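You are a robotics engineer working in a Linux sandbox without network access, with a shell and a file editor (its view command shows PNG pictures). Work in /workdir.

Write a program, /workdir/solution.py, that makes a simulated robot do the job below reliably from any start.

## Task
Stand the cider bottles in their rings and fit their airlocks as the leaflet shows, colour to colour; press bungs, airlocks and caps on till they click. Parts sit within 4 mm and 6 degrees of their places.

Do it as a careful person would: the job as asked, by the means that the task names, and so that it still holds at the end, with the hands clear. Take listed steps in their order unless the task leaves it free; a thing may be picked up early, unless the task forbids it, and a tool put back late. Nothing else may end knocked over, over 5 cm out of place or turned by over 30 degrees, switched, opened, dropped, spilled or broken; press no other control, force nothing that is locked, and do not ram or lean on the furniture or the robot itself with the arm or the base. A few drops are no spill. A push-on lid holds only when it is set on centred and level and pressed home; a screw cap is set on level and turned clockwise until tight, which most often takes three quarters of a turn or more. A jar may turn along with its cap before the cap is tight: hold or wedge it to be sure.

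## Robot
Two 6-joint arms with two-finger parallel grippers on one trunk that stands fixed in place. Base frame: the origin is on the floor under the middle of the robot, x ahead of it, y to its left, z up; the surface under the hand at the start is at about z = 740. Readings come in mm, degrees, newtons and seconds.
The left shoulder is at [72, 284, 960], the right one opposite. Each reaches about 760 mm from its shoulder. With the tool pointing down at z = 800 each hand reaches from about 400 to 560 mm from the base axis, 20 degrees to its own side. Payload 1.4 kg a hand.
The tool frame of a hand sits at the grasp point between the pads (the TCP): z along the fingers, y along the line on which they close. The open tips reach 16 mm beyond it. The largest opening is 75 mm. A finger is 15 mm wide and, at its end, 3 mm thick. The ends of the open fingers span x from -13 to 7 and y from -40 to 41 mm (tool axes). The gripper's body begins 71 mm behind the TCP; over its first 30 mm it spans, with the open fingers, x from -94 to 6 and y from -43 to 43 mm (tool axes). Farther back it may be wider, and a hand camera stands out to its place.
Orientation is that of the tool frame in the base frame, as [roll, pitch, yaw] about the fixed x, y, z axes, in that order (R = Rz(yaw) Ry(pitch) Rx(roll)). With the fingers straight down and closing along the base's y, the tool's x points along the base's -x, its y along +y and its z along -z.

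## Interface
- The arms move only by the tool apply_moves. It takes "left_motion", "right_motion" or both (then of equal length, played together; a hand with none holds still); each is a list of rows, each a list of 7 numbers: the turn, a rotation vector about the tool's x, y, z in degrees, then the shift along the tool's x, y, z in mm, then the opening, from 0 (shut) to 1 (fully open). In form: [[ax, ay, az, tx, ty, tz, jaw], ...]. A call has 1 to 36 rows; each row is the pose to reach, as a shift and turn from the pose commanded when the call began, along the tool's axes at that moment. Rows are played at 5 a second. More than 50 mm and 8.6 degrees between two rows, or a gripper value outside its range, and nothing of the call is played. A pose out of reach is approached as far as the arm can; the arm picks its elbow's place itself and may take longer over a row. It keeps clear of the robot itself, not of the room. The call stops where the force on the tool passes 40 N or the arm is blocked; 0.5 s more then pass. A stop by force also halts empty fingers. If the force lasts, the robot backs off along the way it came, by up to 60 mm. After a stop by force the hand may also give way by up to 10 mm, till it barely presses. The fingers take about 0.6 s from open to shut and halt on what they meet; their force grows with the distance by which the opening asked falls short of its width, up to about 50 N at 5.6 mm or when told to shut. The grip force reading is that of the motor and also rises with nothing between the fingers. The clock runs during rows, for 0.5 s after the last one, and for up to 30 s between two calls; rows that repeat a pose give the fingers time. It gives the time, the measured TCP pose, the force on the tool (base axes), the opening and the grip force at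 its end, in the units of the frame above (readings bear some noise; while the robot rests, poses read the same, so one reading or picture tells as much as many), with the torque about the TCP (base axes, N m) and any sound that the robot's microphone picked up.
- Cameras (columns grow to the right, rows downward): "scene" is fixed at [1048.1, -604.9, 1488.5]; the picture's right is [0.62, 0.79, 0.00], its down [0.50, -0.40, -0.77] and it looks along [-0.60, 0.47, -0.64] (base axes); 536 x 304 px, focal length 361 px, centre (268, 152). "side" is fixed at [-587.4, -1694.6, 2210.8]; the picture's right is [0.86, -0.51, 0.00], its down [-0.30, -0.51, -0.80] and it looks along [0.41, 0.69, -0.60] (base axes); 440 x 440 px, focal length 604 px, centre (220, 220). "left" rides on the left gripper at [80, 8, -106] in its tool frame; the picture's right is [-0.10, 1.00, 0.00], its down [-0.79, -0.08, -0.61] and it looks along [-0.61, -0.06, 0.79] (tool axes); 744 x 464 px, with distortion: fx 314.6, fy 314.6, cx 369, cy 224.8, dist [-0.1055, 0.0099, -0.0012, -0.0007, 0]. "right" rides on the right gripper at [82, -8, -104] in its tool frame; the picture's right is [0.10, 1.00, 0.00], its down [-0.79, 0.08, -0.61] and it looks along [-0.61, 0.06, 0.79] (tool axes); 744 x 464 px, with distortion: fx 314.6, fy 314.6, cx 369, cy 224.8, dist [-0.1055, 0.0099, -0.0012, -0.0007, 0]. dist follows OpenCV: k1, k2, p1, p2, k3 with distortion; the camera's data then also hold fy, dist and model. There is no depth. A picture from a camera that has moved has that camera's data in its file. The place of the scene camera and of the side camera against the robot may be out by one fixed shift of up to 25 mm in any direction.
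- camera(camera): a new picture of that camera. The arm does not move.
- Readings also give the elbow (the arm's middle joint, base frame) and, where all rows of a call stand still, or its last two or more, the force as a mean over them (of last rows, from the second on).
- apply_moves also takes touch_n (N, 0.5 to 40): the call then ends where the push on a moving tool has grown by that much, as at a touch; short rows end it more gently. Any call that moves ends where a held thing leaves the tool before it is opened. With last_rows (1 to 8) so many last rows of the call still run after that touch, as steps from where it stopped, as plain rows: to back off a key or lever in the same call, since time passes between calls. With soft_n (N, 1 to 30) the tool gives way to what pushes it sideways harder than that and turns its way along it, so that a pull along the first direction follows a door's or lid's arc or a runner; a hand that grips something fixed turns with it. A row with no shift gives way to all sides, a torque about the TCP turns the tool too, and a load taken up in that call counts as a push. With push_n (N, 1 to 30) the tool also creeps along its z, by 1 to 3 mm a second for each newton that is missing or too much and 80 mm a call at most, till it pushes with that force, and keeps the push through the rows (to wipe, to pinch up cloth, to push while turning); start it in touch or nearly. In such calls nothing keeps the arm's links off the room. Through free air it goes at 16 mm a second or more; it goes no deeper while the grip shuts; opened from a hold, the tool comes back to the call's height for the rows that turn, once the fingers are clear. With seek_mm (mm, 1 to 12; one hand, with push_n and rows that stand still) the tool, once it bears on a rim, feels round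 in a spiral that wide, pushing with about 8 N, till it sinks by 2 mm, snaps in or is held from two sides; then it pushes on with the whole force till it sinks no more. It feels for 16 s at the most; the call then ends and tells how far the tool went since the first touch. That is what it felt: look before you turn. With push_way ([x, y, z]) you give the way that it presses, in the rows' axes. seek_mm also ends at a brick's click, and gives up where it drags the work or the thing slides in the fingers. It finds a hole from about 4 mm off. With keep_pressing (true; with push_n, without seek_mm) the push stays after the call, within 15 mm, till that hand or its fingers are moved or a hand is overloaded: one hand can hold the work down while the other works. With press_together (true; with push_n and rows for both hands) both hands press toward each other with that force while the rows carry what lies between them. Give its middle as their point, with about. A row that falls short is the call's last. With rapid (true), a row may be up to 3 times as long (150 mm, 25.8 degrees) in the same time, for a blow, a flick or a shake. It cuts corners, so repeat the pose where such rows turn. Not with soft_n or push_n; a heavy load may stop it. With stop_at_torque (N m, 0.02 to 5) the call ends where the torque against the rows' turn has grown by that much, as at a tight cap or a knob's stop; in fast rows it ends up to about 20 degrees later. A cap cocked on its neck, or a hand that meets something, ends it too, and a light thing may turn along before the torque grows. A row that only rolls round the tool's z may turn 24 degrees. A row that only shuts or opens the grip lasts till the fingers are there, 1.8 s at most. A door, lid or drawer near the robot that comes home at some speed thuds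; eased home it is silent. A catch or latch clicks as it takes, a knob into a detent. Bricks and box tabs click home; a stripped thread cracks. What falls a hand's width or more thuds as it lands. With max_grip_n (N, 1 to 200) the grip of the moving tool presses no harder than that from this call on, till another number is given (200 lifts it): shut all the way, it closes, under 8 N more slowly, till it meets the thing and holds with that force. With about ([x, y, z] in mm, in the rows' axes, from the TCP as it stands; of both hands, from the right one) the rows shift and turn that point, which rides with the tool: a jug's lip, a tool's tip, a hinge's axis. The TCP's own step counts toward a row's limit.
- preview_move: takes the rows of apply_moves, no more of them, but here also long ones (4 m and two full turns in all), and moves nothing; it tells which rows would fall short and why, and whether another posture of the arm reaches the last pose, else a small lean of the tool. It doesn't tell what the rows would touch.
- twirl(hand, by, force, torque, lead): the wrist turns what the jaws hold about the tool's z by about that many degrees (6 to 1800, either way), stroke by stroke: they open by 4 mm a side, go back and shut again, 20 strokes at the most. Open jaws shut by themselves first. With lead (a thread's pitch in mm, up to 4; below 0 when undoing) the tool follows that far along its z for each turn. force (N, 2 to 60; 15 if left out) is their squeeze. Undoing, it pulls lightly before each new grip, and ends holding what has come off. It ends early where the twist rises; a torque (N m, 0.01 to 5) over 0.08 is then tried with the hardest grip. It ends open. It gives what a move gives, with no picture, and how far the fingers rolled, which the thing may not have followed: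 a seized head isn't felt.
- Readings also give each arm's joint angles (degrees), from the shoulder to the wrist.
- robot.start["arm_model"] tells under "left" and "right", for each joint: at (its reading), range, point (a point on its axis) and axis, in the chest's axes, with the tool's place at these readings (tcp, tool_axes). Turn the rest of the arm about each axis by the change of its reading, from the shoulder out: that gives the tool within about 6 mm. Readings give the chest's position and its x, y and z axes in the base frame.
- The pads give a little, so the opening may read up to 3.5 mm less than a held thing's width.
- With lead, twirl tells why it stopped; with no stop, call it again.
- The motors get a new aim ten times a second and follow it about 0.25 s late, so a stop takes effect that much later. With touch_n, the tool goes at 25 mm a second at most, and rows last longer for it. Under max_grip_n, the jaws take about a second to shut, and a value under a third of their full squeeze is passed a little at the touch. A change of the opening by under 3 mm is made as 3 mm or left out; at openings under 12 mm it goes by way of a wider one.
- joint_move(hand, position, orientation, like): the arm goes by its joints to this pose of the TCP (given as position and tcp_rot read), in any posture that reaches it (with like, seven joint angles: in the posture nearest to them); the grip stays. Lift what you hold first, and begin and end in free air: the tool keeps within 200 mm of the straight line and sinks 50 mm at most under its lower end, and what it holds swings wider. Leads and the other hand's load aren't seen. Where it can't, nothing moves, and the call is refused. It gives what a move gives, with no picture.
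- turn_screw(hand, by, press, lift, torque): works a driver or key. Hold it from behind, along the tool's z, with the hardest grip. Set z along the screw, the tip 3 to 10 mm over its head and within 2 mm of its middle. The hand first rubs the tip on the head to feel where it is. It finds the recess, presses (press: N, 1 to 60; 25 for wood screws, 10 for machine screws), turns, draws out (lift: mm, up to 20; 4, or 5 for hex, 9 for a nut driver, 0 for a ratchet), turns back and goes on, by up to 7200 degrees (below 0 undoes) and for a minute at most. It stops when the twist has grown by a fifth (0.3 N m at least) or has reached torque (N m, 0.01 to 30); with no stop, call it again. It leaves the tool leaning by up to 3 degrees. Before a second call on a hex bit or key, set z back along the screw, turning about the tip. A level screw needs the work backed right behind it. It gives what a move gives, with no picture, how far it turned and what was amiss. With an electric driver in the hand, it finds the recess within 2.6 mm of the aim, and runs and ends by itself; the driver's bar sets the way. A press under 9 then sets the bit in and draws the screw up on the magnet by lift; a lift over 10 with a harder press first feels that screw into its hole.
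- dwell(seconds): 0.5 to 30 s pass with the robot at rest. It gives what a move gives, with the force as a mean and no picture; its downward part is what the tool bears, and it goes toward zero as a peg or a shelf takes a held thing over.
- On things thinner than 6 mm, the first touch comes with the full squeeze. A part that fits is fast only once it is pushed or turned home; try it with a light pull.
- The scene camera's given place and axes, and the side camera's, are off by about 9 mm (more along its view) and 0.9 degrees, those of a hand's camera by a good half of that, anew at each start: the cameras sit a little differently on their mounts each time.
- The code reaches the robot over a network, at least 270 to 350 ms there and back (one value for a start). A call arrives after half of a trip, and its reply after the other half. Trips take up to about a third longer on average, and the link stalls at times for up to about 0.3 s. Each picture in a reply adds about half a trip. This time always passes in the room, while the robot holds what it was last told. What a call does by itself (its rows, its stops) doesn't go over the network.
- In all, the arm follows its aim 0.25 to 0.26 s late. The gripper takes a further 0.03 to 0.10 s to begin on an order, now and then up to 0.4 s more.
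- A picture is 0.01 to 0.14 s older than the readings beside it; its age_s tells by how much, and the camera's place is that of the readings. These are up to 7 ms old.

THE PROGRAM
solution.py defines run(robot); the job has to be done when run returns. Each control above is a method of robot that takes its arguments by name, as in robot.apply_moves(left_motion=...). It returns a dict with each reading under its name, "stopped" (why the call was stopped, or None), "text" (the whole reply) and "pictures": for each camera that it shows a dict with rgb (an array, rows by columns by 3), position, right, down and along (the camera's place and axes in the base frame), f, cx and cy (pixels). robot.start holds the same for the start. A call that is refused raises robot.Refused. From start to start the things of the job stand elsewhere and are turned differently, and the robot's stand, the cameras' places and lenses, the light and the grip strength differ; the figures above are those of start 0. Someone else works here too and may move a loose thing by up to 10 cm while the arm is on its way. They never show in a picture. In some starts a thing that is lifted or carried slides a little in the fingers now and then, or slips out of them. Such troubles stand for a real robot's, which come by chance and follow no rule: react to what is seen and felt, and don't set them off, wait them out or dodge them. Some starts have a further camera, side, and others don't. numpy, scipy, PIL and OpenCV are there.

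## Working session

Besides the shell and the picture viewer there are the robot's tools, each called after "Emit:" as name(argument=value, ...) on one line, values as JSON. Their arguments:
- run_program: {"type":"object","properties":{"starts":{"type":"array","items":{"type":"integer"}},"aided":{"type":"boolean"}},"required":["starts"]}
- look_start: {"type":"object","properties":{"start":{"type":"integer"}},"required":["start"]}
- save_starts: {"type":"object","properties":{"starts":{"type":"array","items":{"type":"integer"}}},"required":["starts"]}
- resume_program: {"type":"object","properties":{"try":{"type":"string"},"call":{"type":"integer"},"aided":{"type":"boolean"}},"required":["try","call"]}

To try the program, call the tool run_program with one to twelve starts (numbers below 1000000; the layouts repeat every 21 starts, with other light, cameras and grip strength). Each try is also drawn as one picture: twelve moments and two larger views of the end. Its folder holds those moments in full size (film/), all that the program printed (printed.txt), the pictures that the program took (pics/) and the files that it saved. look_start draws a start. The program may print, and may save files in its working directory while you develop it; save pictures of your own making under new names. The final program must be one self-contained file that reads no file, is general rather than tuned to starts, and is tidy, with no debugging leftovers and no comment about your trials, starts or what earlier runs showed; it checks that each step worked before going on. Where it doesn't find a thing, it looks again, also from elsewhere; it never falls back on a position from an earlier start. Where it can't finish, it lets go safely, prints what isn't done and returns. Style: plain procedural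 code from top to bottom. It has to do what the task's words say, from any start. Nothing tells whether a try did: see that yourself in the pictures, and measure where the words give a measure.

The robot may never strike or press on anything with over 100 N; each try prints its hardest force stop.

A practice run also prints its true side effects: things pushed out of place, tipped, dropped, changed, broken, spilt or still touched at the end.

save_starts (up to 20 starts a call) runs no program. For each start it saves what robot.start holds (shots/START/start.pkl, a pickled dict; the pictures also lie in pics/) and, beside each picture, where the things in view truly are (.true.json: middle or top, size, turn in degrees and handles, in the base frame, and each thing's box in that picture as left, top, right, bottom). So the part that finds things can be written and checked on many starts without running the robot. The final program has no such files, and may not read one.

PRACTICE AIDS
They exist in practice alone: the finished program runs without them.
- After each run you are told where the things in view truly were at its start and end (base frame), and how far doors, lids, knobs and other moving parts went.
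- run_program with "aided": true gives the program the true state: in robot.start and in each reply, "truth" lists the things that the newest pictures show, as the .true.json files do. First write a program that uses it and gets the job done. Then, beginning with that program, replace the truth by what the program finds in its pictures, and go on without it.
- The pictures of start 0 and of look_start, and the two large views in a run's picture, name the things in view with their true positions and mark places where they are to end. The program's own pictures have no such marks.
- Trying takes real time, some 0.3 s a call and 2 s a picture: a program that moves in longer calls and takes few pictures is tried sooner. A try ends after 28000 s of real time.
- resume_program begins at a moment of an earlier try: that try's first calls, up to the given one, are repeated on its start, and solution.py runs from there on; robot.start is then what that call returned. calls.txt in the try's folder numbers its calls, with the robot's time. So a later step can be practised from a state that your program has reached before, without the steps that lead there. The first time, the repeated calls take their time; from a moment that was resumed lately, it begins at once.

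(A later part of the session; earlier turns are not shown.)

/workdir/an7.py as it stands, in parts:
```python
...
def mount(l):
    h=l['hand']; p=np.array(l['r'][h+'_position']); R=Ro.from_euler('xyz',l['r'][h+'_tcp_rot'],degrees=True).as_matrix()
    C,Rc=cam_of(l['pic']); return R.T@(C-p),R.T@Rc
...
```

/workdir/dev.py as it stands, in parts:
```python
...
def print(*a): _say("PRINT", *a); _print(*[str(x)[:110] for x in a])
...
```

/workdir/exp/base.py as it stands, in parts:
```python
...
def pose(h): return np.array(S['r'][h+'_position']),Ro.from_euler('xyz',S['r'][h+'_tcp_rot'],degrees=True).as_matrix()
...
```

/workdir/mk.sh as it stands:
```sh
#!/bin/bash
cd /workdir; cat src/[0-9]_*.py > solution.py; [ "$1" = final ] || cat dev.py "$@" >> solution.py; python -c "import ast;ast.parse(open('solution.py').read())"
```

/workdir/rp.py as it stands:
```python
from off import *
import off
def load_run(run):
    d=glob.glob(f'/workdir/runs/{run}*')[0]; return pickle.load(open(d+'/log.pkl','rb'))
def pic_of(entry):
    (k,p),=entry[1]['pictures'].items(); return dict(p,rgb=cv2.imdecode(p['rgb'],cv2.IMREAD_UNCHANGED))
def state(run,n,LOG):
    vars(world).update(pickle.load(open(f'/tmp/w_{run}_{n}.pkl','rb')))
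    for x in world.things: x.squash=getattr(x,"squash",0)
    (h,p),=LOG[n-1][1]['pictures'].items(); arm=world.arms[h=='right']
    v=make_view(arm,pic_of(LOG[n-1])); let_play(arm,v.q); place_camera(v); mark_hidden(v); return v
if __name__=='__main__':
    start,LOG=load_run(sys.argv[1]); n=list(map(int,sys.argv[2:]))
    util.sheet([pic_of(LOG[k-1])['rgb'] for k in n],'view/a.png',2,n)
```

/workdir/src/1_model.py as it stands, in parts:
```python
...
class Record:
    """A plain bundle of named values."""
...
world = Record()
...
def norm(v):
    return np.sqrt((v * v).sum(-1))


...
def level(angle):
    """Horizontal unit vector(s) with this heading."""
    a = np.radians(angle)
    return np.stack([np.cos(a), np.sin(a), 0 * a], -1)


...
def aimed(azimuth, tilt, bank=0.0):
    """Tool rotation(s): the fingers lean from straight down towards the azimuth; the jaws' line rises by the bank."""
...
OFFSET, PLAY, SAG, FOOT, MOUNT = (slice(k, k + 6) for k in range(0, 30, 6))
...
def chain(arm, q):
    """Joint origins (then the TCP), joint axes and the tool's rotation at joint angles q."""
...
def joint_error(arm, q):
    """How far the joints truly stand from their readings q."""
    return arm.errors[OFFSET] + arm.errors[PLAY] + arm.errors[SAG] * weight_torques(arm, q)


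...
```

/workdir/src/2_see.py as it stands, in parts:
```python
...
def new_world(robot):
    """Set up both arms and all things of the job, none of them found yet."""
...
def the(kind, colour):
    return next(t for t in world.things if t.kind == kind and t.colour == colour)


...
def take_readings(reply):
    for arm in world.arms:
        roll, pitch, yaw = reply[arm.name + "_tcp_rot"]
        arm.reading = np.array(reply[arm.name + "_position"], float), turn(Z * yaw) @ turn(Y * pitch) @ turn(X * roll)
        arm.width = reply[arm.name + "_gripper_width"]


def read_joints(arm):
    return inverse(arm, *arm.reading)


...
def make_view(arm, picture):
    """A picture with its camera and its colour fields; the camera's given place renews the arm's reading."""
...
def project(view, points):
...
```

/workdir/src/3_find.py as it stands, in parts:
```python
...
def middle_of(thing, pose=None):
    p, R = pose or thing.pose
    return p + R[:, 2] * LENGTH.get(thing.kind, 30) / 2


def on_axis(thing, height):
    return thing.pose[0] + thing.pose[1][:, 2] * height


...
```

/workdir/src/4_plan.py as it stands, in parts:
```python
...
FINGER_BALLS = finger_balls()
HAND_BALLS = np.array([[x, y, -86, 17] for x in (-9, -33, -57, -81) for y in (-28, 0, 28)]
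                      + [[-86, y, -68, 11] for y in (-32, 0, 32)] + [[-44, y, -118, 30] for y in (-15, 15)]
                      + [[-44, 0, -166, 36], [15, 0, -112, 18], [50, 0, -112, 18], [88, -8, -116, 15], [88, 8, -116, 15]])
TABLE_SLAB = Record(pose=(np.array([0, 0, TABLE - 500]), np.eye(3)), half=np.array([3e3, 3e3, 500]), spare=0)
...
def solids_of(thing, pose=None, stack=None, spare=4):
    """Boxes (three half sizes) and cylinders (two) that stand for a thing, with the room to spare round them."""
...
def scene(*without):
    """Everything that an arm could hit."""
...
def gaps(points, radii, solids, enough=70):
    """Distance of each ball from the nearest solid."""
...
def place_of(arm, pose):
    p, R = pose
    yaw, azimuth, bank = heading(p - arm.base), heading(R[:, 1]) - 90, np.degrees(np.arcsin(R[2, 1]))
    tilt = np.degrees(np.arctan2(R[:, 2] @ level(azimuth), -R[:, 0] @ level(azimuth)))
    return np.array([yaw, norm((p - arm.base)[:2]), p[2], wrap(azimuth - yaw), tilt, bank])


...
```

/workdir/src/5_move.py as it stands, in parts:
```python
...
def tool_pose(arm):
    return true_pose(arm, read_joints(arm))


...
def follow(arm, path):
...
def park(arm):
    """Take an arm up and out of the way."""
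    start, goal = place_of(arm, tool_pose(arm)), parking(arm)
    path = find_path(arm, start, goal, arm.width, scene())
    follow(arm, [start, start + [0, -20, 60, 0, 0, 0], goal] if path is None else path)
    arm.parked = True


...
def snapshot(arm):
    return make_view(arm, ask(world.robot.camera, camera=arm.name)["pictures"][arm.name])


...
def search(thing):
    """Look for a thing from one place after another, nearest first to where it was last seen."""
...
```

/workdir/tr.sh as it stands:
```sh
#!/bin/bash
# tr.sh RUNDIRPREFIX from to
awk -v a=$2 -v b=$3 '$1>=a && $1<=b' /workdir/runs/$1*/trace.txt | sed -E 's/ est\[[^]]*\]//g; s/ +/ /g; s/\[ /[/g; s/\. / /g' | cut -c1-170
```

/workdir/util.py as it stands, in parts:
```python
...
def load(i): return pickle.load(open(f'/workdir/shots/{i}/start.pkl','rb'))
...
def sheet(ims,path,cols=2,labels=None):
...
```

```bash
cd /workdir && cat replay.py | head -40; cat top.py; ls runs/025_start135/film runs/025_start132/film runs/025_start133/film; ls runs/025_start135/ runs/025_start135/pics | head -20
```

```text
"""python replay.py RUN n1 n2 ... : replays a run's own program on its log; pickles the world just before calls n (1-based) are answered"""
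import sys,glob,pickle,cv2,os,copy
d=glob.glob(f'/workdir/runs/{sys.argv[1]}*')[0]; stops=sorted(map(int,sys.argv[2:]))
start,LOG=pickle.load(open(d+'/log.pkl','rb'))
src=open(d+'/solution.py').read().split('# ======== development wrapper')[0]
G={}; exec(compile(src,'sol','exec'),G)
class Done(BaseException): pass
class Rb:
    class Refused(Exception): pass
    n=0
    def call(s,**kw):
        s.n+=1
        if s.n in stops:
            w=G['world']; pickle.dump({k:v for k,v in vars(w).items() if k!='robot'},open(f'/tmp/w_{sys.argv[1]}_{s.n}.pkl','wb'))
            if s.n==stops[-1]: raise Done
        k,r=LOG[s.n-1]; assert set(k)==set(kw),(s.n,set(k),set(kw))
        return dict(r,pictures={h:dict(p,rgb=cv2.imdecode(p['rgb'],cv2.IMREAD_UNCHANGED)) for h,p in r['pictures'].items()})
    camera=apply_moves=call
rb=Rb(); rb.start=start
try: G['run'](rb)
except Done: pass
from off import *
def top_view(i=None,s=0.62,title=''):
    W=int(1500*s); H=int(820*s); im=np.full((H,W,3),235,np.uint8)
    def px(p): p=np.atleast_2d(p); return np.c_[(750-p[:,1])*s,(860-p[:,0])*s].astype(np.int32)
    col={'red':(220,30,30),'green':(20,160,40),'blue':(30,60,220),'yellow':(210,170,40),'white':(120,120,120)}
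    for a in world.arms:
        for r in (300,520,600,716): cv2.circle(im,tuple(px(a.base)[0].tolist()),int(r*s),(200,200,200),1)
    if world.leaflet:
        (c,R),h=world.leaflet; cv2.polylines(im,[cv2.convexHull(px(c+block((-h[0],h[0]),(-h[1],h[1]),(-140,))@R.T))],True,(0,0,0))
    for t in sorted(world.things,key=lambda t:t.kind!='rack'):
        if t.pose:
            for pts,_ in pieces_of(t,t.pose):
                hull=cv2.convexHull(px(pts))
                if t.kind in('ring','cap'): cv2.polylines(im,[hull],True,col[t.colour],2)
                else: cv2.fillPoly(im,[hull],col[t.colour])
    cv2.putText(im,title,(5,20),0,.7,(0,0,0),2)
    return im
if __name__=='__main__':
    ims=[]
    for i in map(int,sys.argv[1:]):
        load_map(i); ims.append(top_view(title=f'L{i}'))
    util.sheet(ims,'view/top.png',2)
runs/025_start132/film:
00_0s.png
01_41s.png
02_109s.png
03_168s.png
04_240s.png
05_334s.png
06_513s.png
07_712s.png
08_881s.png
09_1036s.png
10_1288s.png
11_1454s.png

runs/025_start133/film:
00_0s.png
01_41s.png
02_105s.png
03_172s.png
04_240s.png
05_341s.png
06_477s.png
07_656s.png
08_853s.png
09_1053s.png
10_1233s.png
11_1395s.png

runs/025_start135/film:
00_0s.png
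01_40s.png
02_107s.png
03_152s.png
04_243s.png
05_338s.png
06_539s.png
07_737s.png
08_912s.png
09_1070s.png
10_1316s.png
11_1478s.png
runs/025_start135/:
calls.txt
film
film.png
log.pkl
pics
printed.txt
solution.py
trace.txt

runs/025_start135/pics:
000_left.json
000_left.png
000_right.json
000_right.png
000_scene.json
000_scene.png
000_side.json
000_side.png
001_left.json
```

```bash
cd /workdir && cat > t27.py <<'E'
"""t27.py RUN n hand : nearest true things to arm parts at call n"""
from rp import *
run,n,h=sys.argv[1],int(sys.argv[2]),sys.argv[3]
start,LOG=load_run(run)
vars(world).update(pickle.load(open(f'/tmp/w_{run}_{n}.pkl','rb')))
arm=world.arms[h=='right']; take_readings(LOG[n-1][1]); q=read_joints(arm); p,R=tool_pose(arm)
pts=chain(arm,q+joint_error(arm,q))[0]; print('q',q,'\nchain',pts.round().tolist(),'\ntool',p,place_of(arm,(p,R)))
balls=np.vstack([FINGER_BALLS+[0,arm.width/2,0,0],(FINGER_BALLS+[0,arm.width/2,0,0])*[1,-1,1,1],HAND_BALLS])
items=[(t.kind+t.colour,solids_of(t,spare=0),middle_of(t)) for t in world.things if t.pose and not t.holder]+[('table',[TABLE_SLAB],0*X),('tray',scene()[1:3],0*X)]
for name,S,c in items:
    g=gaps(p+balls[:,:3]@R.T,balls[:,3],S); k=g.argmin()
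    L=np.vstack([np.linspace(a,b,8) for a,b in zip(pts[1:5],pts[2:6])]); g2=gaps(L,0,S,200)
    if g[k]<35 or g2.min()<100: print(name,c.round(),'hand gap %.0f'%g[k],balls[k],'| link axis gap %.0f at %.1f'%(g2.min(),g2.argmin()/8))
E
(python replay.py 025_start132 42 46; python t27.py 025_start132 42 right; python replay.py 025_start133 251 274; python t27.py 025_start133 251 right;python t27.py 025_start133 274 left) > o1 2>&1 &
(python replay.py 025_start135 360 463 466; python t27.py 025_start135 360 left;  python t27.py 025_start135 463 right) > o2 2>&1; wait; cat o1 o2
```

```text
Traceback (most recent call last):
  File "/workdir/replay.py", line 20, in <module>
    try: G['run'](rb)
         ~~~~~~~~^^^^
  File "sol", line 1781, in run
  File "sol", line 1771, in do_step
  File "sol", line 1742, in attempt
  File "sol", line 1540, in relay
  File "sol", line 1476, in pick
  File "sol", line 1328, in glide
  File "sol", line 1312, in play
  File "sol", line 1263, in ask
  File "/workdir/replay.py", line 14, in call
    w=G['world']; pickle.dump({k:v for k,v in vars(w).items() if k!='robot'},open(f'/tmp/w_{sys.argv[1]}_{s.n}.pkl','wb'))
                  ~~~~~~~~~~~^^^^^^^^^^^^^^^^^^^^^^^^^^^^^^^^^^^^^^^^^^^^^^^^^^^^^^^^^^^^^^^^^^^^^^^^^^^^^^^^^^^^^^^^^^^^^
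_pickle.PicklingError: Can't pickle <class 'Record'>: attribute lookup Record on builtins failed
Traceback (most recent call last):
  File "/workdir/t27.py", line 5, in <module>
    vars(world).update(pickle.load(open(f'/tmp/w_{run}_{n}.pkl','rb')))
                       ~~~~~~~~~~~^^^^^^^^^^^^^^^^^^^^^^^^^^^^^^^^^^^^
EOFError: Ran out of input
Traceback (most recent call last):
  File "/workdir/replay.py", line 20, in <module>
    try: G['run'](rb)
         ~~~~~~~~^^^^
  File "sol", line 1781, in run
  File "sol", line 1773, in do_step
  File "sol", line 1742, in attempt
  File "sol", line 1722, in advance
  File "sol", line 1540, in relay
  File "sol", line 1476, in pick
  File "sol", line 1328, in glide
  File "sol", line 1312, in play
  File "sol", line 1263, in ask
  File "/workdir/replay.py", line 14, in call
    w=G['world']; pickle.dump({k:v for k,v in vars(w).items() if k!='robot'},open(f'/tmp/w_{sys.argv[1]}_{s.n}.pkl','wb'))
                  ~~~~~~~~~~~^^^^^^^^^^^^^^^^^^^^^^^^^^^^^^^^^^^^^^^^^^^^^^^^^^^^^^^^^^^^^^^^^^^^^^^^^^^^^^^^^^^^^^^^^^^^^
_pickle.PicklingError: Can't pickle <class 'Record'>: attribute lookup Record on builtins failed
Traceback (most recent call last):
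  File "/workdir/t27.py", line 5, in <module>
    vars(world).update(pickle.load(open(f'/tmp/w_{run}_{n}.pkl','rb')))
                       ~~~~~~~~~~~^^^^^^^^^^^^^^^^^^^^^^^^^^^^^^^^^^^^
EOFError: Ran out of input
Traceback (most recent call last):
  File "/workdir/t27.py", line 5, in <module>
    vars(world).update(pickle.load(open(f'/tmp/w_{run}_{n}.pkl','rb')))
                                   ~~~~^^^^^^^^^^^^^^^^^^^^^^^^^^^^^^
FileNotFoundError: [Errno 2] No such file or directory: '/tmp/w_025_start133_274.pkl'
Traceback (most recent call last):
  File "/workdir/replay.py", line 20, in <module>
    try: G['run'](rb)
         ~~~~~~~~^^^^
  File "sol", line 1781, in run
  File "sol", line 1773, in do_step
  File "sol", line 1742, in attempt
  File "sol", line 1719, in advance
  File "sol", line 1466, in pick
  File "sol", line 1350, in travel
  File "sol", line 1359, in follow
  File "sol", line 1312, in play
  File "sol", line 1263, in ask
  File "/workdir/replay.py", line 14, in call
    w=G['world']; pickle.dump({k:v for k,v in vars(w).items() if k!='robot'},open(f'/tmp/w_{sys.argv[1]}_{s.n}.pkl','wb'))
                  ~~~~~~~~~~~^^^^^^^^^^^^^^^^^^^^^^^^^^^^^^^^^^^^^^^^^^^^^^^^^^^^^^^^^^^^^^^^^^^^^^^^^^^^^^^^^^^^^^^^^^^^^
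_pickle.PicklingError: Can't pickle <class 'Record'>: attribute lookup Record on builtins failed
Traceback (most recent call last):
  File "/workdir/t27.py", line 5, in <module>
    vars(world).update(pickle.load(open(f'/tmp/w_{run}_{n}.pkl','rb')))
                       ~~~~~~~~~~~^^^^^^^^^^^^^^^^^^^^^^^^^^^^^^^^^^^^
EOFError: Ran out of input
Traceback (most recent call last):
  File "/workdir/t27.py", line 5, in <module>
    vars(world).update(pickle.load(open(f'/tmp/w_{run}_{n}.pkl','rb')))
                                   ~~~~^^^^^^^^^^^^^^^^^^^^^^^^^^^^^^
FileNotFoundError: [Errno 2] No such file or directory: '/tmp/w_025_start135_463.pkl'
```

View /workdir/runs/025_start132/film/02_109s.png

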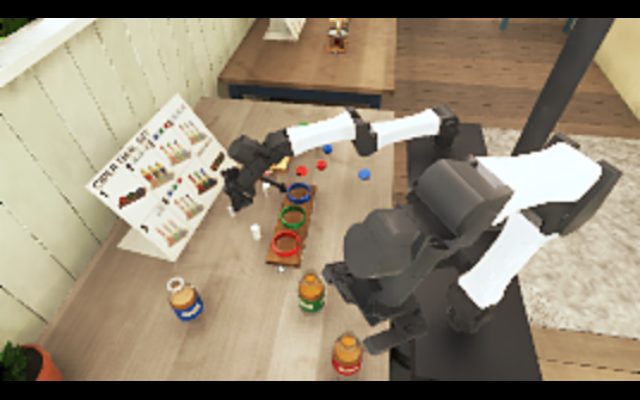

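```bash
cd /workdir && sed -i "s/^G={}; exec(compile(src,'sol','exec'),G)/G={'__name__':'__main__'}; exec(compile(src,'sol','exec'),G); Record=G['Record']/" replay.py
(python replay.py 025_start132 42 46; python t27.py 025_start132 42 right; python replay.py 025_start133 251 274; python t27.py 025_start133 251 right;python t27.py 025_start133 274 left) > o1 2>&1 &
(python replay.py 025_start135 360 463 466; python t27.py 025_start135 360 left;  python t27.py 025_start135 463 right) > o2 2>&1; wait; cat o1 o2 | cut -c1-200
```

```text
q [26.3  80.02 26.34 19.44  3.3   0.  ] 
chain [[60.0, -300.0, 960.0], [78.0, -291.0, 960.0], [313.0, -180.0, 1005.0], [540.0, -71.0, 989.0], [591.0, -47.0, 941.0], [591.0, -47.0, 941.0], [679.0, -7.0, 798.0]] 
tool [693.88 -11.32 798.64] [ 24.49 696.52 798.64  -0.01  49.    -0.23]
ringblue [ 499. -100.  769.] hand gap 28 [  88.    8. -116.   15.] | link axis gap 175 at 2.9
floatwhite [692. -12. 762.] hand gap 12 [ 4.5 22.5 14.5  1.5] | link axis gap 184 at 2.9
floatwhite [ 610. -109.  762.] hand gap 34 [  88.   -8. -116.   15.] | link axis gap 165 at 2.9
tray [0. 0. 0.] hand gap 35 [  88.    8. -116.   15.] | link axis gap 186 at 2.9
green airlock: stopped in row 4 (right hand): the force on the tool passed its limit at 40 N (the readings are from after the stop); the commanded pose is now the measured one
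green airlock: it has moved
q [ 25.62  77.94  32.53  23.13 -27.64 -28.56] 
chain [[60.0, -300.0, 960.0], [78.0, -291.0, 960.0], [312.0, -180.0, 1012.0], [538.0, -72.0, 985.0], [580.0, -51.0, 928.0], [580.0, -51.0, 928.0], [620.0, 31.0, 783.0]] 
tool [638.42  26.99 773.78] [ 29.48 664.45 773.78  37.81  46.23  -1.78]
airlockgreen [615.  -5. 757.] hand gap -3 [ 3.92 23.48  7.    2.08] | link axis gap 161 at 2.9
rackyellow [550.  46. 755.] hand gap 25 [  0.02  27.38 -24.     5.98] | link axis gap 159 at 2.9
floatwhite [606. -93. 763.] hand gap -2 [  88.   -8. -116.   15.] | link axis gap 148 at 2.9
table [0. 0. 0.] hand gap 18 [ 4.5 22.9 14.5  1.5] | link axis gap 188 at 2.9
q [ 56.91  23.54 146.1  -29.81   1.56   2.91] 
chain [[60.0, 300.0, 960.0], [71.0, 317.0, 960.0], [127.0, 405.0, 1202.0], [182.0, 491.0, 972.0], [208.0, 531.0, 914.0], [208.0, 531.0, 914.0], [251.0, 587.0, 758.0]] 
tool [255.82 588.88 758.03] [ 55.87 349.   758.03  -1.44  39.43  -1.28]
airlockblue [254. 592. 757.] hand gap 5 [-10.39  28.18   7.     2.08] | link axis gap 154 at 2.9
table [0. 0. 0.] hand gap 2 [ 4.5 27.6 14.5  1.5] | link axis gap 174 at 2.9
red airlock: the arm is off its course
red airlock: the arm is off its course
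q [-17.05  40.93  92.07  63.16  12.81 -35.27] 
chain [[60.0, 300.0, 960.0], [79.0, 294.0, 960.0], [248.0, 246.0, 1157.0], [458.0, 186.0, 1033.0], [440.0, 191.0, 961.0], [440.0, 191.0, 961.0], [350.0, 148.0, 821.0]] 
tool [341.49 149.06 825.57] [-28.2  319.4  825.57  49.18 -19.52  -3.26]
bottlered [499. 202. 834.] hand gap 14 [-81.   0. -86.  17.] | link axis gap 59 at 2.9
bottlegreen [501. 101. 834.] hand gap 32 [-81. -28. -86.  17.] | link axis gap 83 at 2.4
q [ 45.17  73.09  47.21  60.26 -33.76  83.76] 
chain [[60.0, -300.0, 960.0], [74.0, -286.0, 960.0], [251.0, -103.0, 1032.0], [418.0, 70.0, 957.0], [418.0, 69.0, 883.0], [418.0, 69.0, 883.0], [322.0, 153.0, 767.0]] 
tool [323.65 151.32 770.53] [ 59.71 522.68 770.53 -97.91 -31.71   3.94]
ringgreen [500. 102. 769.] hand gap 24 [-81.  28. -86.  17.] | link axis gap 116 at 2.9
bottlegreen [502. 101. 834.] hand gap 23 [-81.  28. -86.  17.] | link axis gap 59 at 2.9
bottleblue [501.   2. 834.] hand gap 41 [ -44.    0. -166.   36.] | link axis gap 76 at 2.9
capgreen [358.  39. 747.] hand gap 21 [-86. -32. -68.  11.] | link axis gap 137 at 2.9
table [0. 0. 0.] hand gap 13 [ -5.   -11.85  14.5    1.5 ] | link axis gap 143 at 2.9
tray [0. 0. 0.] hand gap 24 [-86.  32. -68.  11.] | link axis gap 128 at 2.9
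```

```bash
cd /workdir && python - <<'E'
from rp import *
start,LOG=load_run('025_start132')
a=cv2.imread('runs/025_start132/film/02_109s.png')[:,:,::-1]
a=cv2.resize(a[110:260,190:350],None,fx=4.6,fy=3.1*1.0,interpolation=cv2.INTER_CUBIC) if 0 else cv2.resize(a[120:220,190:350],(744,464),interpolation=cv2.INTER_CUBIC)
util.sheet([a,pic_of(LOG[40])['rgb']],'view/a.png',2)
for n in (42,43,44,45,46,53,54,60,61,62,63,64): r=LOG[n-1][1]; print(n,r['t'],r['right_position'],r['right_contact_force'],r['right_ft_torque'],r['right_joint angles'])
print(LOG[45][1]['text'][-700:])
E
```

```text
42 101.2 [692.6, 2.0, 818.2] [-3.7, -1.7, 8.8] [-0.58, 1.28, -0.02] [26.3, 80.0, 0.0, 26.4, 19.4, 93.2, 0.0]
43 102.4 [679.7, -3.5, 788.9] [-4.9, -3.0, 0.6] [0.0, -0.05, -0.02] [26.3, 81.8, 0.0, 26.4, 22.2, 93.0, 0.2]
44 103.5 [679.3, -3.2, 787.2] [4.1, 1.5, -1.7] [0.02, 0.03, 0.04] [26.3, 81.8, 0.0, 26.9, 21.8, 93.0, 0.3]
45 104.5 [682.1, -2.6, 795.3] [4.7, 2.3, -1.3] [-0.06, 0.08, 0.0] [26.2, 81.0, 0.0, 27.1, 21.5, 92.9, 0.2]
46 107.1 [687.2, -0.5, 796.5] [-0.9, -1.1, -2.2] [0.01, -0.03, 0.01] [26.2, 81.8, 0.0, 26.1, 20.1, 93.0, 0.2]
53 117.8 [696.2, 2.9, 812.2] [-3.7, -1.6, 1.7] [0.0, -0.04, 0.03] [24.6, 82.9, 0.0, 22.2, 20.3, 84.3, -7.8]
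54 119.0 [693.2, 0.4, 800.3] [-14.8, -6.9, -3.7] [0.03, 0.04, -0.01] [24.5, 81.5, 0.0, 27.3, 17.2, 84.4, -8.0]
60 127.9 [693.8, 4.9, 811.6] [-5.3, -2.5, 0.1] [0.04, -0.07, -0.01] [26.4, 77.4, 0.0, 34.8, 11.3, 92.9, 0.2]
61 129.0 [690.1, 2.3, 801.3] [-5.2, -2.7, 0.6] [0.0, -0.05, -0.02] [26.4, 77.6, 0.0, 36.0, 11.1, 93.3, 0.5]
62 130.0 [691.1, 3.7, 800.4] [-5.0, -1.9, 1.1] [-0.01, -0.01, -0.04] [26.5, 78.3, 0.0, 34.9, 11.3, 93.3, 0.6]
63 131.1 [689.1, 2.6, 796.2] [-2.4, -1.0, -0.6] [0.01, -0.01, -0.02] [26.3, 78.6, 0.0, 34.6, 12.2, 92.7, 0.5]
64 133.9 [688.7, 2.1, 794.4] [4.1, 2.0, 0.0] [0.0, 0.03, 0.03] [26.3, 78.5, 0.0, 35.1, 11.8, 92.9, 0.4]
]
right_position: [687.2, -0.5, 796.5]
right_tcp_rot: [-177.3, 52.0, -154.1]
right_contact_force: [-0.9, -1.1, -2.2]
right_mean force: [-6.9, -3.5, 1.22]
right_ft_torque: [0.01, -0.03, 0.01]
right_gripper_width: 19.9
right_finger_force: 10.4
right_joint angles: [26.2, 81.8, 0.0, 26.1, 20.1, 93.0, 0.2]
right_elbow: [312.1, -176.1, 998.0]
right joints allow a turn about the tool's z of: [120.0, -120.0]
chest position: [-0.3, 0.1, 959.9]
chest axes: [[1.0, 0.0, 0.0], [0.0, 1.0, 0.0], [0.0, 0.0, 1.0]]
stops so far: 1, the hardest at 40 N
stopped in row 2 (right hand): the force on the tool passed its limit at 40 N (the readings are from after the stop); the commanded pose is now the measured one
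```

View /workdir/view/a.png

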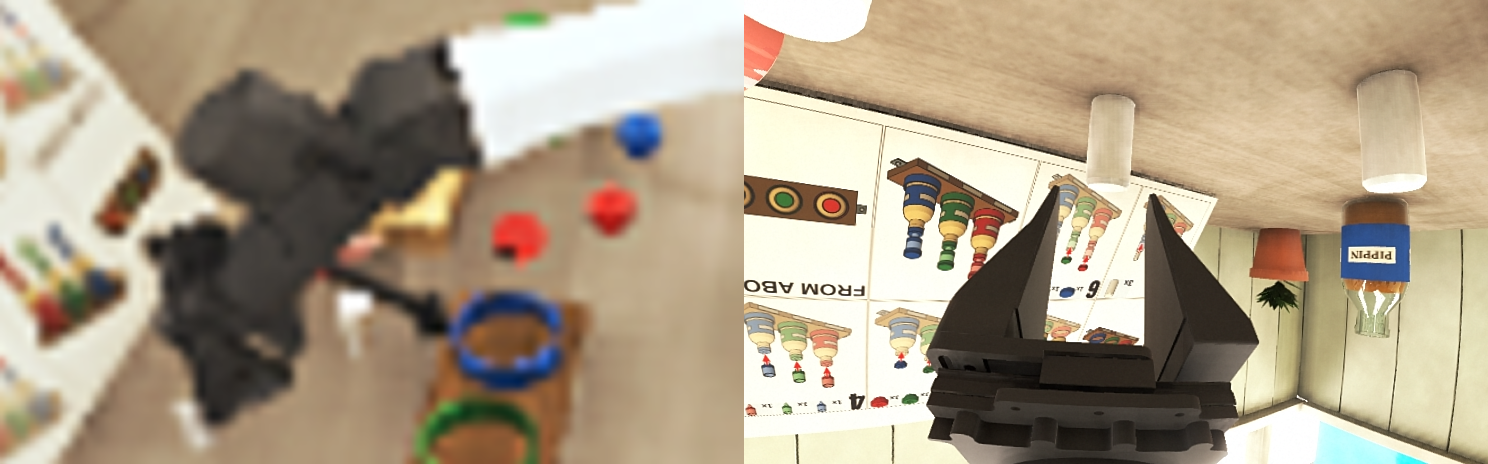

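```bash
cd /workdir && python - <<'E'
from rp import *
for d in sorted(glob.glob('runs/02[235]_*')):
    start,LOG=pickle.load(open(d+'/log.pkl','rb')); new_world(Record(start=start))
    print(d[5:],*[ (a.mount[0].round().tolist(),a.mount[1][:,2].round(2).tolist()) for a in world.arms], start['pictures']['left']['f'])
import os
for d in sorted(glob.glob('shots/*'))[:24]:
    start=pickle.load(open(d+'/start.pkl','rb')); new_world(Record(start=start))
    print(d,*[ (a.mount[0].round().tolist()) for a in world.arms], end=' | ')
E
```

```text
022_start21 ([79.0, 8.0, -107.0], [-0.61, -0.06, 0.79]) ([80.0, -7.0, -106.0], [-0.61, 0.06, 0.79]) 314.6
023_start23 ([79.0, 8.0, -107.0], [-0.61, -0.06, 0.79]) ([79.0, -7.0, -107.0], [-0.61, 0.06, 0.79]) 314.6
023_start24 ([80.0, 8.0, -108.0], [-0.61, -0.06, 0.79]) ([80.0, -8.0, -107.0], [-0.61, 0.06, 0.79]) 314.6
023_start26 ([80.0, 8.0, -108.0], [-0.61, -0.06, 0.79]) ([80.0, -8.0, -107.0], [-0.61, 0.06, 0.79]) 314.6
023_start27 ([80.0, 8.0, -107.0], [-0.61, -0.06, 0.79]) ([80.0, -8.0, -107.0], [-0.61, 0.06, 0.79]) 314.6
023_start28 ([80.0, 7.0, -107.0], [-0.61, -0.06, 0.79]) ([79.0, -8.0, -106.0], [-0.61, 0.06, 0.79]) 314.6
023_start30 ([79.0, 8.0, -108.0], [-0.61, -0.06, 0.79]) ([80.0, -7.0, -107.0], [-0.61, 0.06, 0.79]) 314.6
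025_start128 ([80.0, 8.0, -107.0], [-0.61, -0.06, 0.79]) ([80.0, -8.0, -106.0], [-0.61, 0.06, 0.79]) 314.6
025_start129 ([80.0, 7.0, -107.0], [-0.61, -0.06, 0.79]) ([80.0, -9.0, -106.0], [-0.61, 0.06, 0.79]) 314.6
025_start131 ([79.0, 8.0, -107.0], [-0.61, -0.06, 0.79]) ([79.0, -7.0, -107.0], [-0.61, 0.06, 0.79]) 314.6
025_start132 ([80.0, 7.0, -107.0], [-0.61, -0.06, 0.79]) ([79.0, -8.0, -107.0], [-0.61, 0.06, 0.79]) 314.6
025_start133 ([79.0, 8.0, -107.0], [-0.61, -0.06, 0.79]) ([79.0, -7.0, -107.0], [-0.61, 0.06, 0.79]) 314.6
025_start135 ([79.0, 8.0, -108.0], [-0.61, -0.06, 0.79]) ([79.0, -7.0, -107.0], [-0.61, 0.06, 0.79]) 314.6
025_start136 ([79.0, 7.0, -107.0], [-0.61, -0.06, 0.79]) ([79.0, -8.0, -106.0], [-0.61, 0.06, 0.79]) 314.6
025_start137 ([79.0, 7.0, -107.0], [-0.61, -0.06, 0.79]) ([79.0, -8.0, -107.0], [-0.61, 0.06, 0.79]) 314.6
shots/0 [80.0, 8.0, -108.0] [82.0, -9.0, -104.0] | shots/1 [79.0, 8.0, -107.0] [79.0, -7.0, -106.0] | shots/10 [79.0, 8.0, -107.0] [79.0, -7.0, -106.0] | shots/11 [80.0, 8.0, -107.0] [79.0, -8.0, -106.0] | shots/12 [79.0, 7.0, -107.0] [75.0, -8.0, -102.0] | shots/13 [80.0, 7.0, -107.0] [79.0, -8.0, -107.0] | shots/14 [79.0, 8.0, -107.0] [79.0, -7.0, -107.0] | shots/15 [79.0, 8.0, -107.0] [80.0, -7.0, -107.0] | shots/16 [80.0, 9.0, -107.0] [80.0, -7.0, -106.0] | shots/17 [79.0, 8.0, -107.0] [79.0, -7.0, -106.0] | shots/18 [80.0, 8.0, -108.0] [80.0, -9.0, -107.0] | shots/19 [79.0, 8.0, -107.0] [80.0, -7.0, -107.0] | shots/2 [80.0, 8.0, -107.0] [80.0, -8.0, -106.0] | shots/20 [79.0, 8.0, -108.0] [79.0, -8.0, -107.0] | shots/21 [79.0, 8.0, -107.0] [80.0, -7.0, -106.0] | shots/22 [79.0, 8.0, -107.0] [79.0, -7.0, -106.0] | shots/23 [79.0, 8.0, -107.0] [79.0, -7.0, -107.0] | shots/24 [80.0, 8.0, -108.0] [80.0, -8.0, -107.0] | shots/25 [79.0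, 8.0, -107.0] [79.0, -8.0, -106.0] | shots/26 [80.0, 8.0, -108.0] [80.0, -8.0, -107.0] | shots/27 [80.0, 8.0, -107.0] [80.0, -8.0, -107.0] | shots/28 [80.0, 7.0, -107.0] [79.0, -8.0, -106.0] | shots/29 [79.0, 7.0, -107.0] [79.0, -8.0, -106.0] | shots/3 [79.0, 8.0, -107.0] [78.0, -8.0, -106.0] | 
```

```bash
cd /workdir && python - <<'E'
from rp import *
run='025_start132'; start,LOG=load_run(run)
vars(world).update(pickle.load(open(f'/tmp/w_{run}_46.pkl','rb')))
arm=world.arms[1]; print(arm.errors[MOUNT],arm.errors[OFFSET],arm.errors[FOOT])
ring=the('ring','blue').pose[0]; print(ring,[middle_of(t) for t in world.things if t.kind=='float'])
for n in (40,42,43,44,45,46,53,54,60,61,62,63,64):
    take_readings(LOG[n-1][1]); p,R=tool_pose(arm)
    cam=p+R@[80,-8,-107]
    pts=ring+37.5*level(np.arange(0,360,5.))+20*Z; k=norm(pts-cam).argmin()
    fl=[t for t in world.things if t.kind=='float']; f=min(fl,key=lambda t:norm(middle_of(t)-cam))
    print(n,p.round(),place_of(arm,(p,R))[3:].round(),'cam',cam.round(),'rim',((pts[k]-p)@R).round(),'float top',((on_axis(f,44)-p)@R).round())
E
```

```text
[ 2.74  3.56 -3.8  -0.34 -0.23 -0.13] [-0.75 -0.01 -0.25  3.49 -2.49  0.79] [15.03 -3.47  0.32 -0.18 -0.08  0.  ]
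[499.29 -99.75 759.33] [array([599.08,  65.9 , 761.87]), array([691.73, -11.89, 761.97]), array([ 610.09, -108.52,  762.49])]
40 [677. -19. 800.] [ 0. 46. -0.] cam [560. -81. 816.] rim [ 124.   -6. -100.] float top [ 79. -54. -60.]
42 [694. -11. 799.] [-0. 49. -0.] cam [576. -74. 808.] rim [ 130.   -3. -120.] float top [ 87. -54. -79.]
43 [680. -17. 771.] [-0. 44.  0.] cam [563. -79. 791.] rim [ 109.   -3. -119.] float top [ 63. -54. -81.]
44 [680. -17. 769.] [-0. 44.  0.] cam [563. -79. 790.] rim [ 108.   -4. -120.] float top [ 62. -55. -82.]
45 [682. -16. 777.] [ 0. 45.  0.] cam [566. -79. 796.] rim [ 114.   -3. -118.] float top [ 68. -54. -79.]
46 [688. -14. 778.] [ 0. 47.  0.] cam [570. -76. 793.] rim [ 115.   -3. -125.] float top [ 70. -54. -85.]
53 [697. -10. 793.] [10. 50. -0.] cam [592. -93. 801.] rim [ 127.   20. -130.] float top [ 89. -31. -92.]
54 [694. -13. 781.] [10. 49. -0.] cam [589. -95. 791.] rim [ 117.   21. -133.] float top [ 78. -31. -95.]
60 [695.  -8. 791.] [ 0. 51.  0.] cam [577. -72. 796.] rim [ 121.   -4. -132.] float top [ 80. -55. -89.]
61 [691. -11. 782.] [-0. 50.  0.] cam [573. -73. 789.] rim [ 113.   -5. -132.] float top [ 71. -55. -90.]
62 [692. -10. 781.] [-0. 50.  0.] cam [574. -72. 787.] rim [ 113.   -6. -134.] float top [ 71. -56. -91.]
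63 [690. -11. 777.] [-0. 49.  1.] cam [572. -74. 785.] rim [ 110.   -4. -133.] float top [ 67. -55. -92.]
64 [690. -11. 775.] [-0. 49.  0.] cam [572. -74. 784.] rim [ 109.   -4. -134.] float top [ 66. -55. -92.]
```

```bash
cd /workdir && cat > exp/wrist.py <<'E'

def _run(robot):
    new_world(robot)
    for arm in sorted(world.arms, key=lambda arm: arm.side * arm.reading[0][1]):
        park(arm)
    L, Rr = world.arms
    follow(L, [place_of(L, tool_pose(L)), place_of(L, (np.array([400, 230, 1010.]), aimed(-90., 50.)))])
    for place in ([10, 400, 930, 0, 0, 0], [10, 420, 960, 0, 50, 0], [45, 400, 930, 0, 0, 0], [45, 330, 930, -50, -20, 0], [25, 380, 930, 80, 0, 0], [70, 380, 980, 0, 30, 0], [15, 400, 960, -70, 40, 0]):
        try:
            follow(Rr, [place_of(Rr, tool_pose(Rr)), np.array(place, float)])
        except Setback as e: print(e)
        snapshot(L)
E
bash mk.sh exp/wrist.py
```

```text
(no output)
```

Emit:
run_program(starts=[3], aided=true)

```text
start 3: the program ran to its end; ended at 51 s after 17 calls; force stops 0; side effects: none; picture: runs/026_start3/film.png
truly, at the start (base frame, mm): red trial bottle middle [318.0, 293.0, 812.0], turned 141.0 degrees; airlock float middle [376.0, -337.0, 762.0], turned -30.0 degrees; green trial bottle middle [598.0, 430.0, 812.0], turned -20.0 degrees; airlock float middle [379.0, 189.0, 762.0], turned -4.0 degrees; blue trial bottle middle [440.0, 383.0, 812.0], turned 132.0 degrees; airlock float middle [368.0, -383.0, 762.0], turned 164.0 degrees; red bung middle [713.0, -319.0, 753.0], turned -15.0 degrees; red airlock middle [475.0, -441.0, 757.0], turned -128.0 degrees; red airlock cap middle [547.0, -342.0, 747.0], turned -136.0 degrees; green bung middle [625.0, -393.0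, 753.0], turned 76.0 degrees; green airlock middle [637.0, 56.0, 757.0], turned 70.0 degrees; green airlock cap middle [314.0, -169.0, 747.0], turned -105.0 degrees; blue bung middle [369.0, -33.0, 753.0], turned -147.0 degrees; blue airlock middle [707.0, -170.0, 757.0], turned -88.0 degrees; blue airlock cap middle [666.0, -63.0, 747.0], turned -104.0 degrees
truly, at the end (base frame, mm): red trial bottle middle [318.0, 293.0, 812.0], turned 141.0 degrees; airlock float middle [376.0, -337.0, 762.0], turned -30.0 degrees; green trial bottle middle [598.0, 430.0, 812.0], turned -20.0 degrees; airlock float middle [379.0, 189.0, 762.0], turned -4.0 degrees; blue trial bottle middle [440.0, 383.0, 812.0], turned 132.0 degrees; airlock float middle [368.0, -383.0, 762.0], turned 164.0 degrees; red bung middle [713.0, -319.0, 753.0], turned -15.0 degrees; red airlock middle [475.0, -441.0, 757.0], turned -128.0 degrees; red airlock cap middle [547.0, -342.0, 747.0], turned -136.0 degrees; green bung middle [625.0, -393.0, 753.0], turned 76.0 degrees; green airlock middle [637.0, 56.0, 757.0], turned 70.0 degrees; green airlock cap middle [314.0, -169.0, 747.0], turned -105.0 degrees; blue bung middle [369.0, -33.0, 753.0], turned -147.0 degrees; blue airlock middle [707.0, -170.0, 757.0], turned -88.0 degrees; blue airlock cap middle [666.0, -63.0, 747.0], turned -104.0 degrees; airlock rack middle [610.0, -200.0, 755.0], turned -90.0 degrees
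calls 17 pics 7 t 50 cpu 1
```

```bash
cd /workdir && cat > t28.py <<'E'
from rp import *
start,LOG=load_run('026'); new_world(Record(start=start)); L,A=world.arms
ims=[]
def arm_balls(arm,q,p,R):
    pts,axes,_=chain(arm,q)
    B=[np.r_[p+R@b[:3],b[3]] for b in HAND_BALLS]
    B+=[np.r_[pts[3],40],np.r_[(pts[3]+pts[4])/2,40],np.r_[pts[2]+(pts[3]-pts[2])*0.66,40]]
    return B,pts
for e in LOG:
    if 'camera' in e[0]:
        v=make_view(L,pic_of(e)); q=read_joints(A); p,R=tool_pose(A); im=v.lens['rgb'].copy()
        im=(255*(im/255.)**0.6).astype(np.uint8)
        B,pts=arm_balls(A,q+joint_error(A,q),p,R)
        for b in B:
            c=project(v,b[:3]); r=b[3]*v.lens['f']/norm(b[:3]-v.camera[0]); cv2.circle(im,tuple(c.astype(int).tolist()),int(r),(255,255,0),1)
        cv2.polylines(im,[project(v,pts[1:]).astype(np.int32)],False,(255,0,0),1)
        ims.append(im[::-1,::-1][100:464,170:620].copy()); print(q.round(),norm(pts[3]-v.camera[0]).round())
    else: take_readings(e[1])
util.sheet(ims,'view/a.png',4)
E
python t28.py
```

```text
[10. 40. 61. 78. -0. -0.] 614.0
[ 10.   1. 120.   9.  -1.  -0.] 637.0
[45. 40. 61. 78. -1. -0.] 382.0
[ 34.  34.  77.  84. -13.  37.] 444.0
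[ 31.  26.  83.  70.  -0. -74.] 484.0
[ 70.   5. 101.  44.  -1.   0.] 492.0
[25. 21. 86. 64. 39. 77.] 532.0
```

View /workdir/view/a.png

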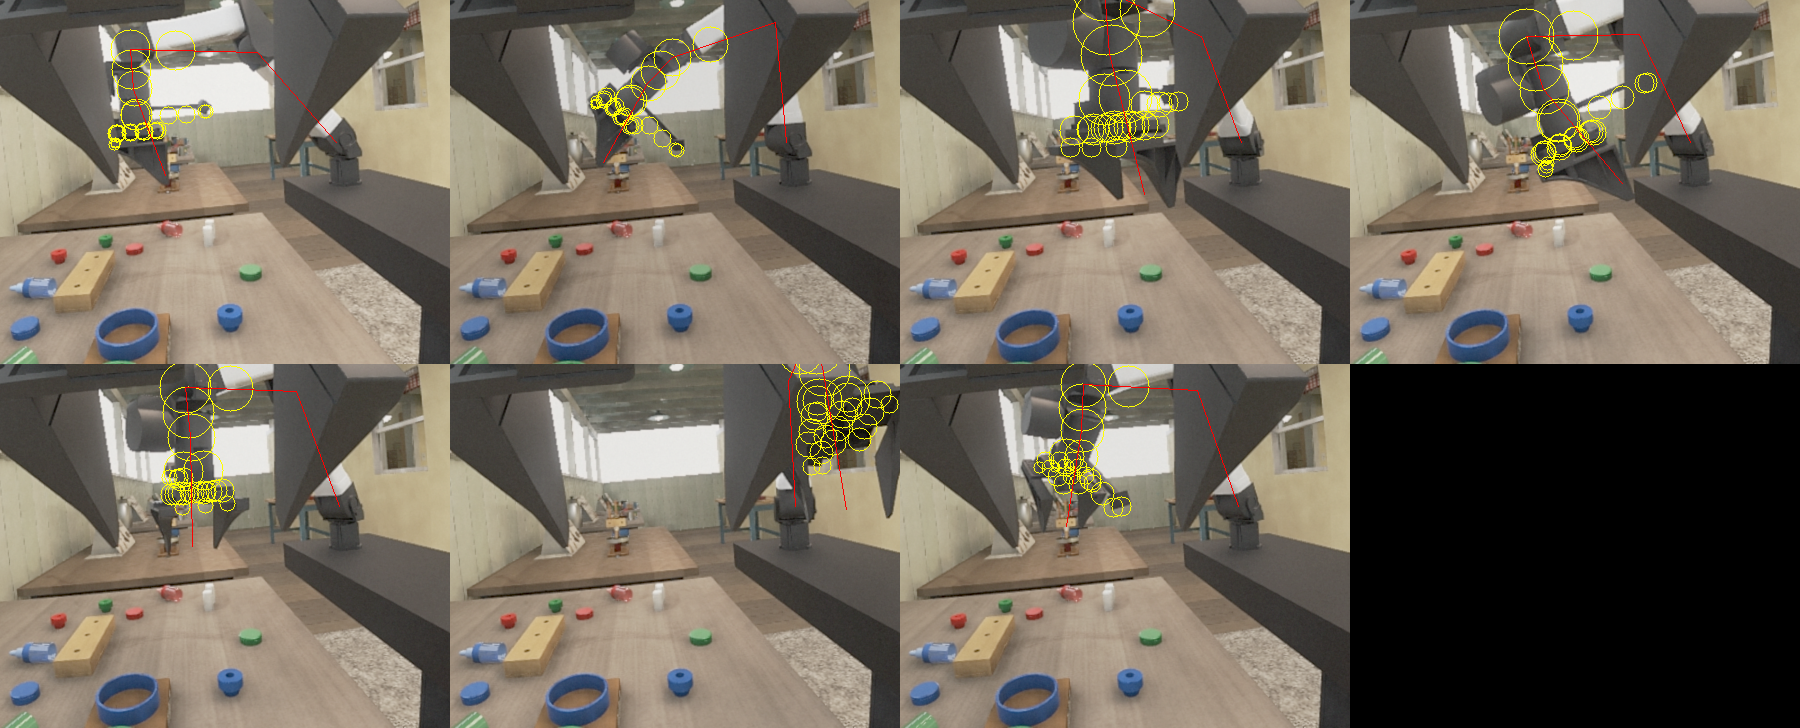

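```bash
cd /workdir && ./tr.sh 025_start128 392 468 | grep -v settle | cut -c1-135 | sed -E 's/^ ?([0-9]+) [0-9.]+ /\1 /'; echo; ./tr.sh 025_start136 494 546 | grep -v settle| cut -c1-135| sed -E 's/^ ?([0-9]+) [0-9.]+ /\1 /'
```

```text
394 look air-g[0.90 n100 s2.1] t93 err[0.4 -1.5 -1.2] t91
396 look air-g[0.86 n105 s1.4] t94 err[0.6 -1.6 -1 ] t91
400 set_jaws w33.3 f17.1
401 insert left bot-g 
402 look air-g[0.84 n107 s1.6] t94 err[0 -1.2 1.5] t91
402 PRINT green airlock: it lies badly in the fingers
402 recover 
402 put_down left 
403 look air-g[0.83 n105 s0.9] t94 err[0 -1.2 1.5] t91
407 look air-g[0.86 n110 s1.0] t91 err[5.8 2.7 1.1] t87
410 set_jaws w53.4 f0.0
411 pick air-g [46 -16 0 0 42 34 0.]
413 look air-g[0.94 n105 s2.2] t92 err[5.8 2.7 -1.3] t91
415 look air-g[0.95 n117 s2.1] t92 err[6.6 3.1 -2.3] t91
419 set_jaws w33.6 f16.2
420 insert left bot-g 
421 look air-g[0.91 n119 s1.8] t94 err[6.8 3 0.2] t91
424 look air-g[0.68 n89 s1.7] t0 err[3.4 -0 1.6] t3 | bot-g[0.76 n69 s0.8] t0 err[3.7 -1.3 1.2] t0
426 look air-g[0.68 n88 s1.2] t1 err[3.6 -1.2 1.2] t3 | bot-g[0.77 n72 s0.7] t0 err[3.9 -1.3 1.2] t0
429 dip False [1.3 0 -1 ]
431 look air-g[0.68 n88 s1.7] t1 err[3.4 -0.3 1.1] t4 | bot-g[0.78 n74 s1.7] t0 err[4 -1.4 1.2] t0
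434 dip False [1.9 -0.5 -0.3]
436 look air-g[0.59 n77 s1.7] t1 err[3.2 -1 1.7] t5 | bot-g[0.82 n75 s1.6] t0 err[3.9 -1.4 1.2] t0
439 dip False [0.3 0.2 -0.9]
441 look air-g[0.56 n74 s1.7] t1 err[3.1 -0.8 1 ] t4 | bot-g[0.76 n68 s1.1] t0 err[3.9 -1.4 1.2] t0
445 dip False [4.1 -0.4 -0 ]
447 look air-g[0.69 n91 s2.1] t1 err[2.3 -0.7 1.3] t3 | bot-g[0.76 n69 s0.6] t0 err[4 -1.4 1.2] t0
450 dip False [2.3 1.2 -0.4]
452 look air-g[0.63 n83 s1.8] t0 err[1.9 -0.6 0.8] t4 | bot-g[0.81 n72 s1.0] t0 err[4 -1.4 1.2] t0
454 dip False [2 -1.9 -0.7]
456 look air-g[0.63 n82 s1.5] t0 err[2.3 -0.4 1.1] t4 | bot-g[0.78 n69 s1.3] t0 err[4 -1.4 1.1] t0
458 dip False [-1.2 0.6 -1.8]
460 look air-g[0.63 n82 s1.5] t1 err[1.8 -0.7 1 ] t4 | bot-g[0.81 n72 s0.5] t0 err[4 -1.4 1.1] t0
462 dip False [4.1 0.9 -0.2]
462 PRINT green airlock: it does not go in
462 recover 
462 put_down left 
463 look air-g[0.61 n72 s1.3] t1 err[1.3 -0.7 1.7] t5
467 look air-g[0.88 n114 s2.1] t90 err[5.8 2.5 0.7] t85

494 insert left bot-b 
495 look cap-b[0.91 n79 s1.2] t1 err[2.4 -0.8 1.9] t0
498 look cap-b[0.97 n65 s0.8] t1 err[2.2 0.8 0.1] t1 | bot-b[0.96 n86 s0.9] t0 err[1.1 0.8 1.2] t0
500 look cap-b[0.96 n66 s0.3] t0 err[2.3 1.1 -0 ] t0 | bot-b[0.95 n107 s1.1] t0 err[1.1 0.8 1.2] t0
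503 dip False [6.3 -1.5 -0.4]
505 look cap-b[0.91 n64 s0.2] t0 err[2.7 0.9 0.8] t0 | bot-b[0.96 n108 s1.2] t0 err[1.1 0.8 1.2] t0
507 dip False [5 -1.4 -0.1]
509 look cap-b[0.96 n67 s0.1] t0 err[2.7 0.5 0.1] t0 | bot-b[0.93 n105 s1.1] t0 err[1.1 0.8 1.2] t0
512 dip False [3.1 -1 0.1]
514 look cap-b[0.94 n66 s0.5] t0 err[2.7 1 0.6] t0 | bot-b[0.92 n101 s1.3] t0 err[2.1 0.8 1.2] t0
516 dip False [6 -1.9 -0.3]
518 look cap-b[0.94 n67 s0.2] t0 err[2.4 1.1 -0.1] t0 | bot-b[0.95 n104 s1.1] t0 err[2.1 0.8 1.2] t0
520 dip False [4.6 0.7 -0.6]
522 look cap-b[0.97 n68 s0.3] t0 err[3 0.3 -0.1] t0 | bot-b[0.93 n105 s0.7] t0 err[2.1 0.8 1.2] t0
529 dip False [4.7 -2 -1.1]
531 look cap-b[0.99 n69 s0.2] t0 err[2.6 1.4 0.5] t0 | bot-b[0.97 n108 s1.0] t0 err[2.1 0.8 1.1] t0
536 dip False [2.8 -0.8 -0.2]
538 look cap-b[0.97 n68 s0.2] t0 err[3.2 0.8 0 ] t0 | bot-b[0.95 n107 s1.0] t0 err[2.1 0.8 1.1] t0
545 dip False [5.9 -1.9 -0.4]
545 PRINT blue cap: it does not go in
545 recover 
546 put_down left 
```

```bash
cd /workdir && python - <<'E'
import glob,re
for kind in ('bot','bun','air','flo','cap'):
    print('==',kind)
    for d in sorted(glob.glob('runs/025_*')):
        out=[];cur=None
        for l in open(d+'/trace.txt'):
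            m=re.search(r'pick (\w+)-(\w) \[\s*(\S+)\s+(\S+)',l)
            if m: cur=m.group(1); tilt=m.group(4).rstrip('.')
            if ' insert ' in l and cur==kind: out.append(f' | t{tilt}:')
            m=re.search(r'dip (\w+) \[(.*)\]',l)
            if m and cur==kind: out.append(m.group(1)[0]+'('+','.join('%.0f'%float(x) for x in m.group(2).split())+')')
        if kind!='bot' or 'F' in ''.join(out): print(d[-3:],''.join(out)[:230])
E
```

```text
== bot
== bun
128 
129 
131 
132 
133 
135 
136 
137 
== air
128 
129 
131 
132 
133 
135 
136 
137 
== flo
128 
129 
131 
132 
133 
135 
136 
137 
== cap
128 
129 
131 
132 
133 
135 
136 
137 
```

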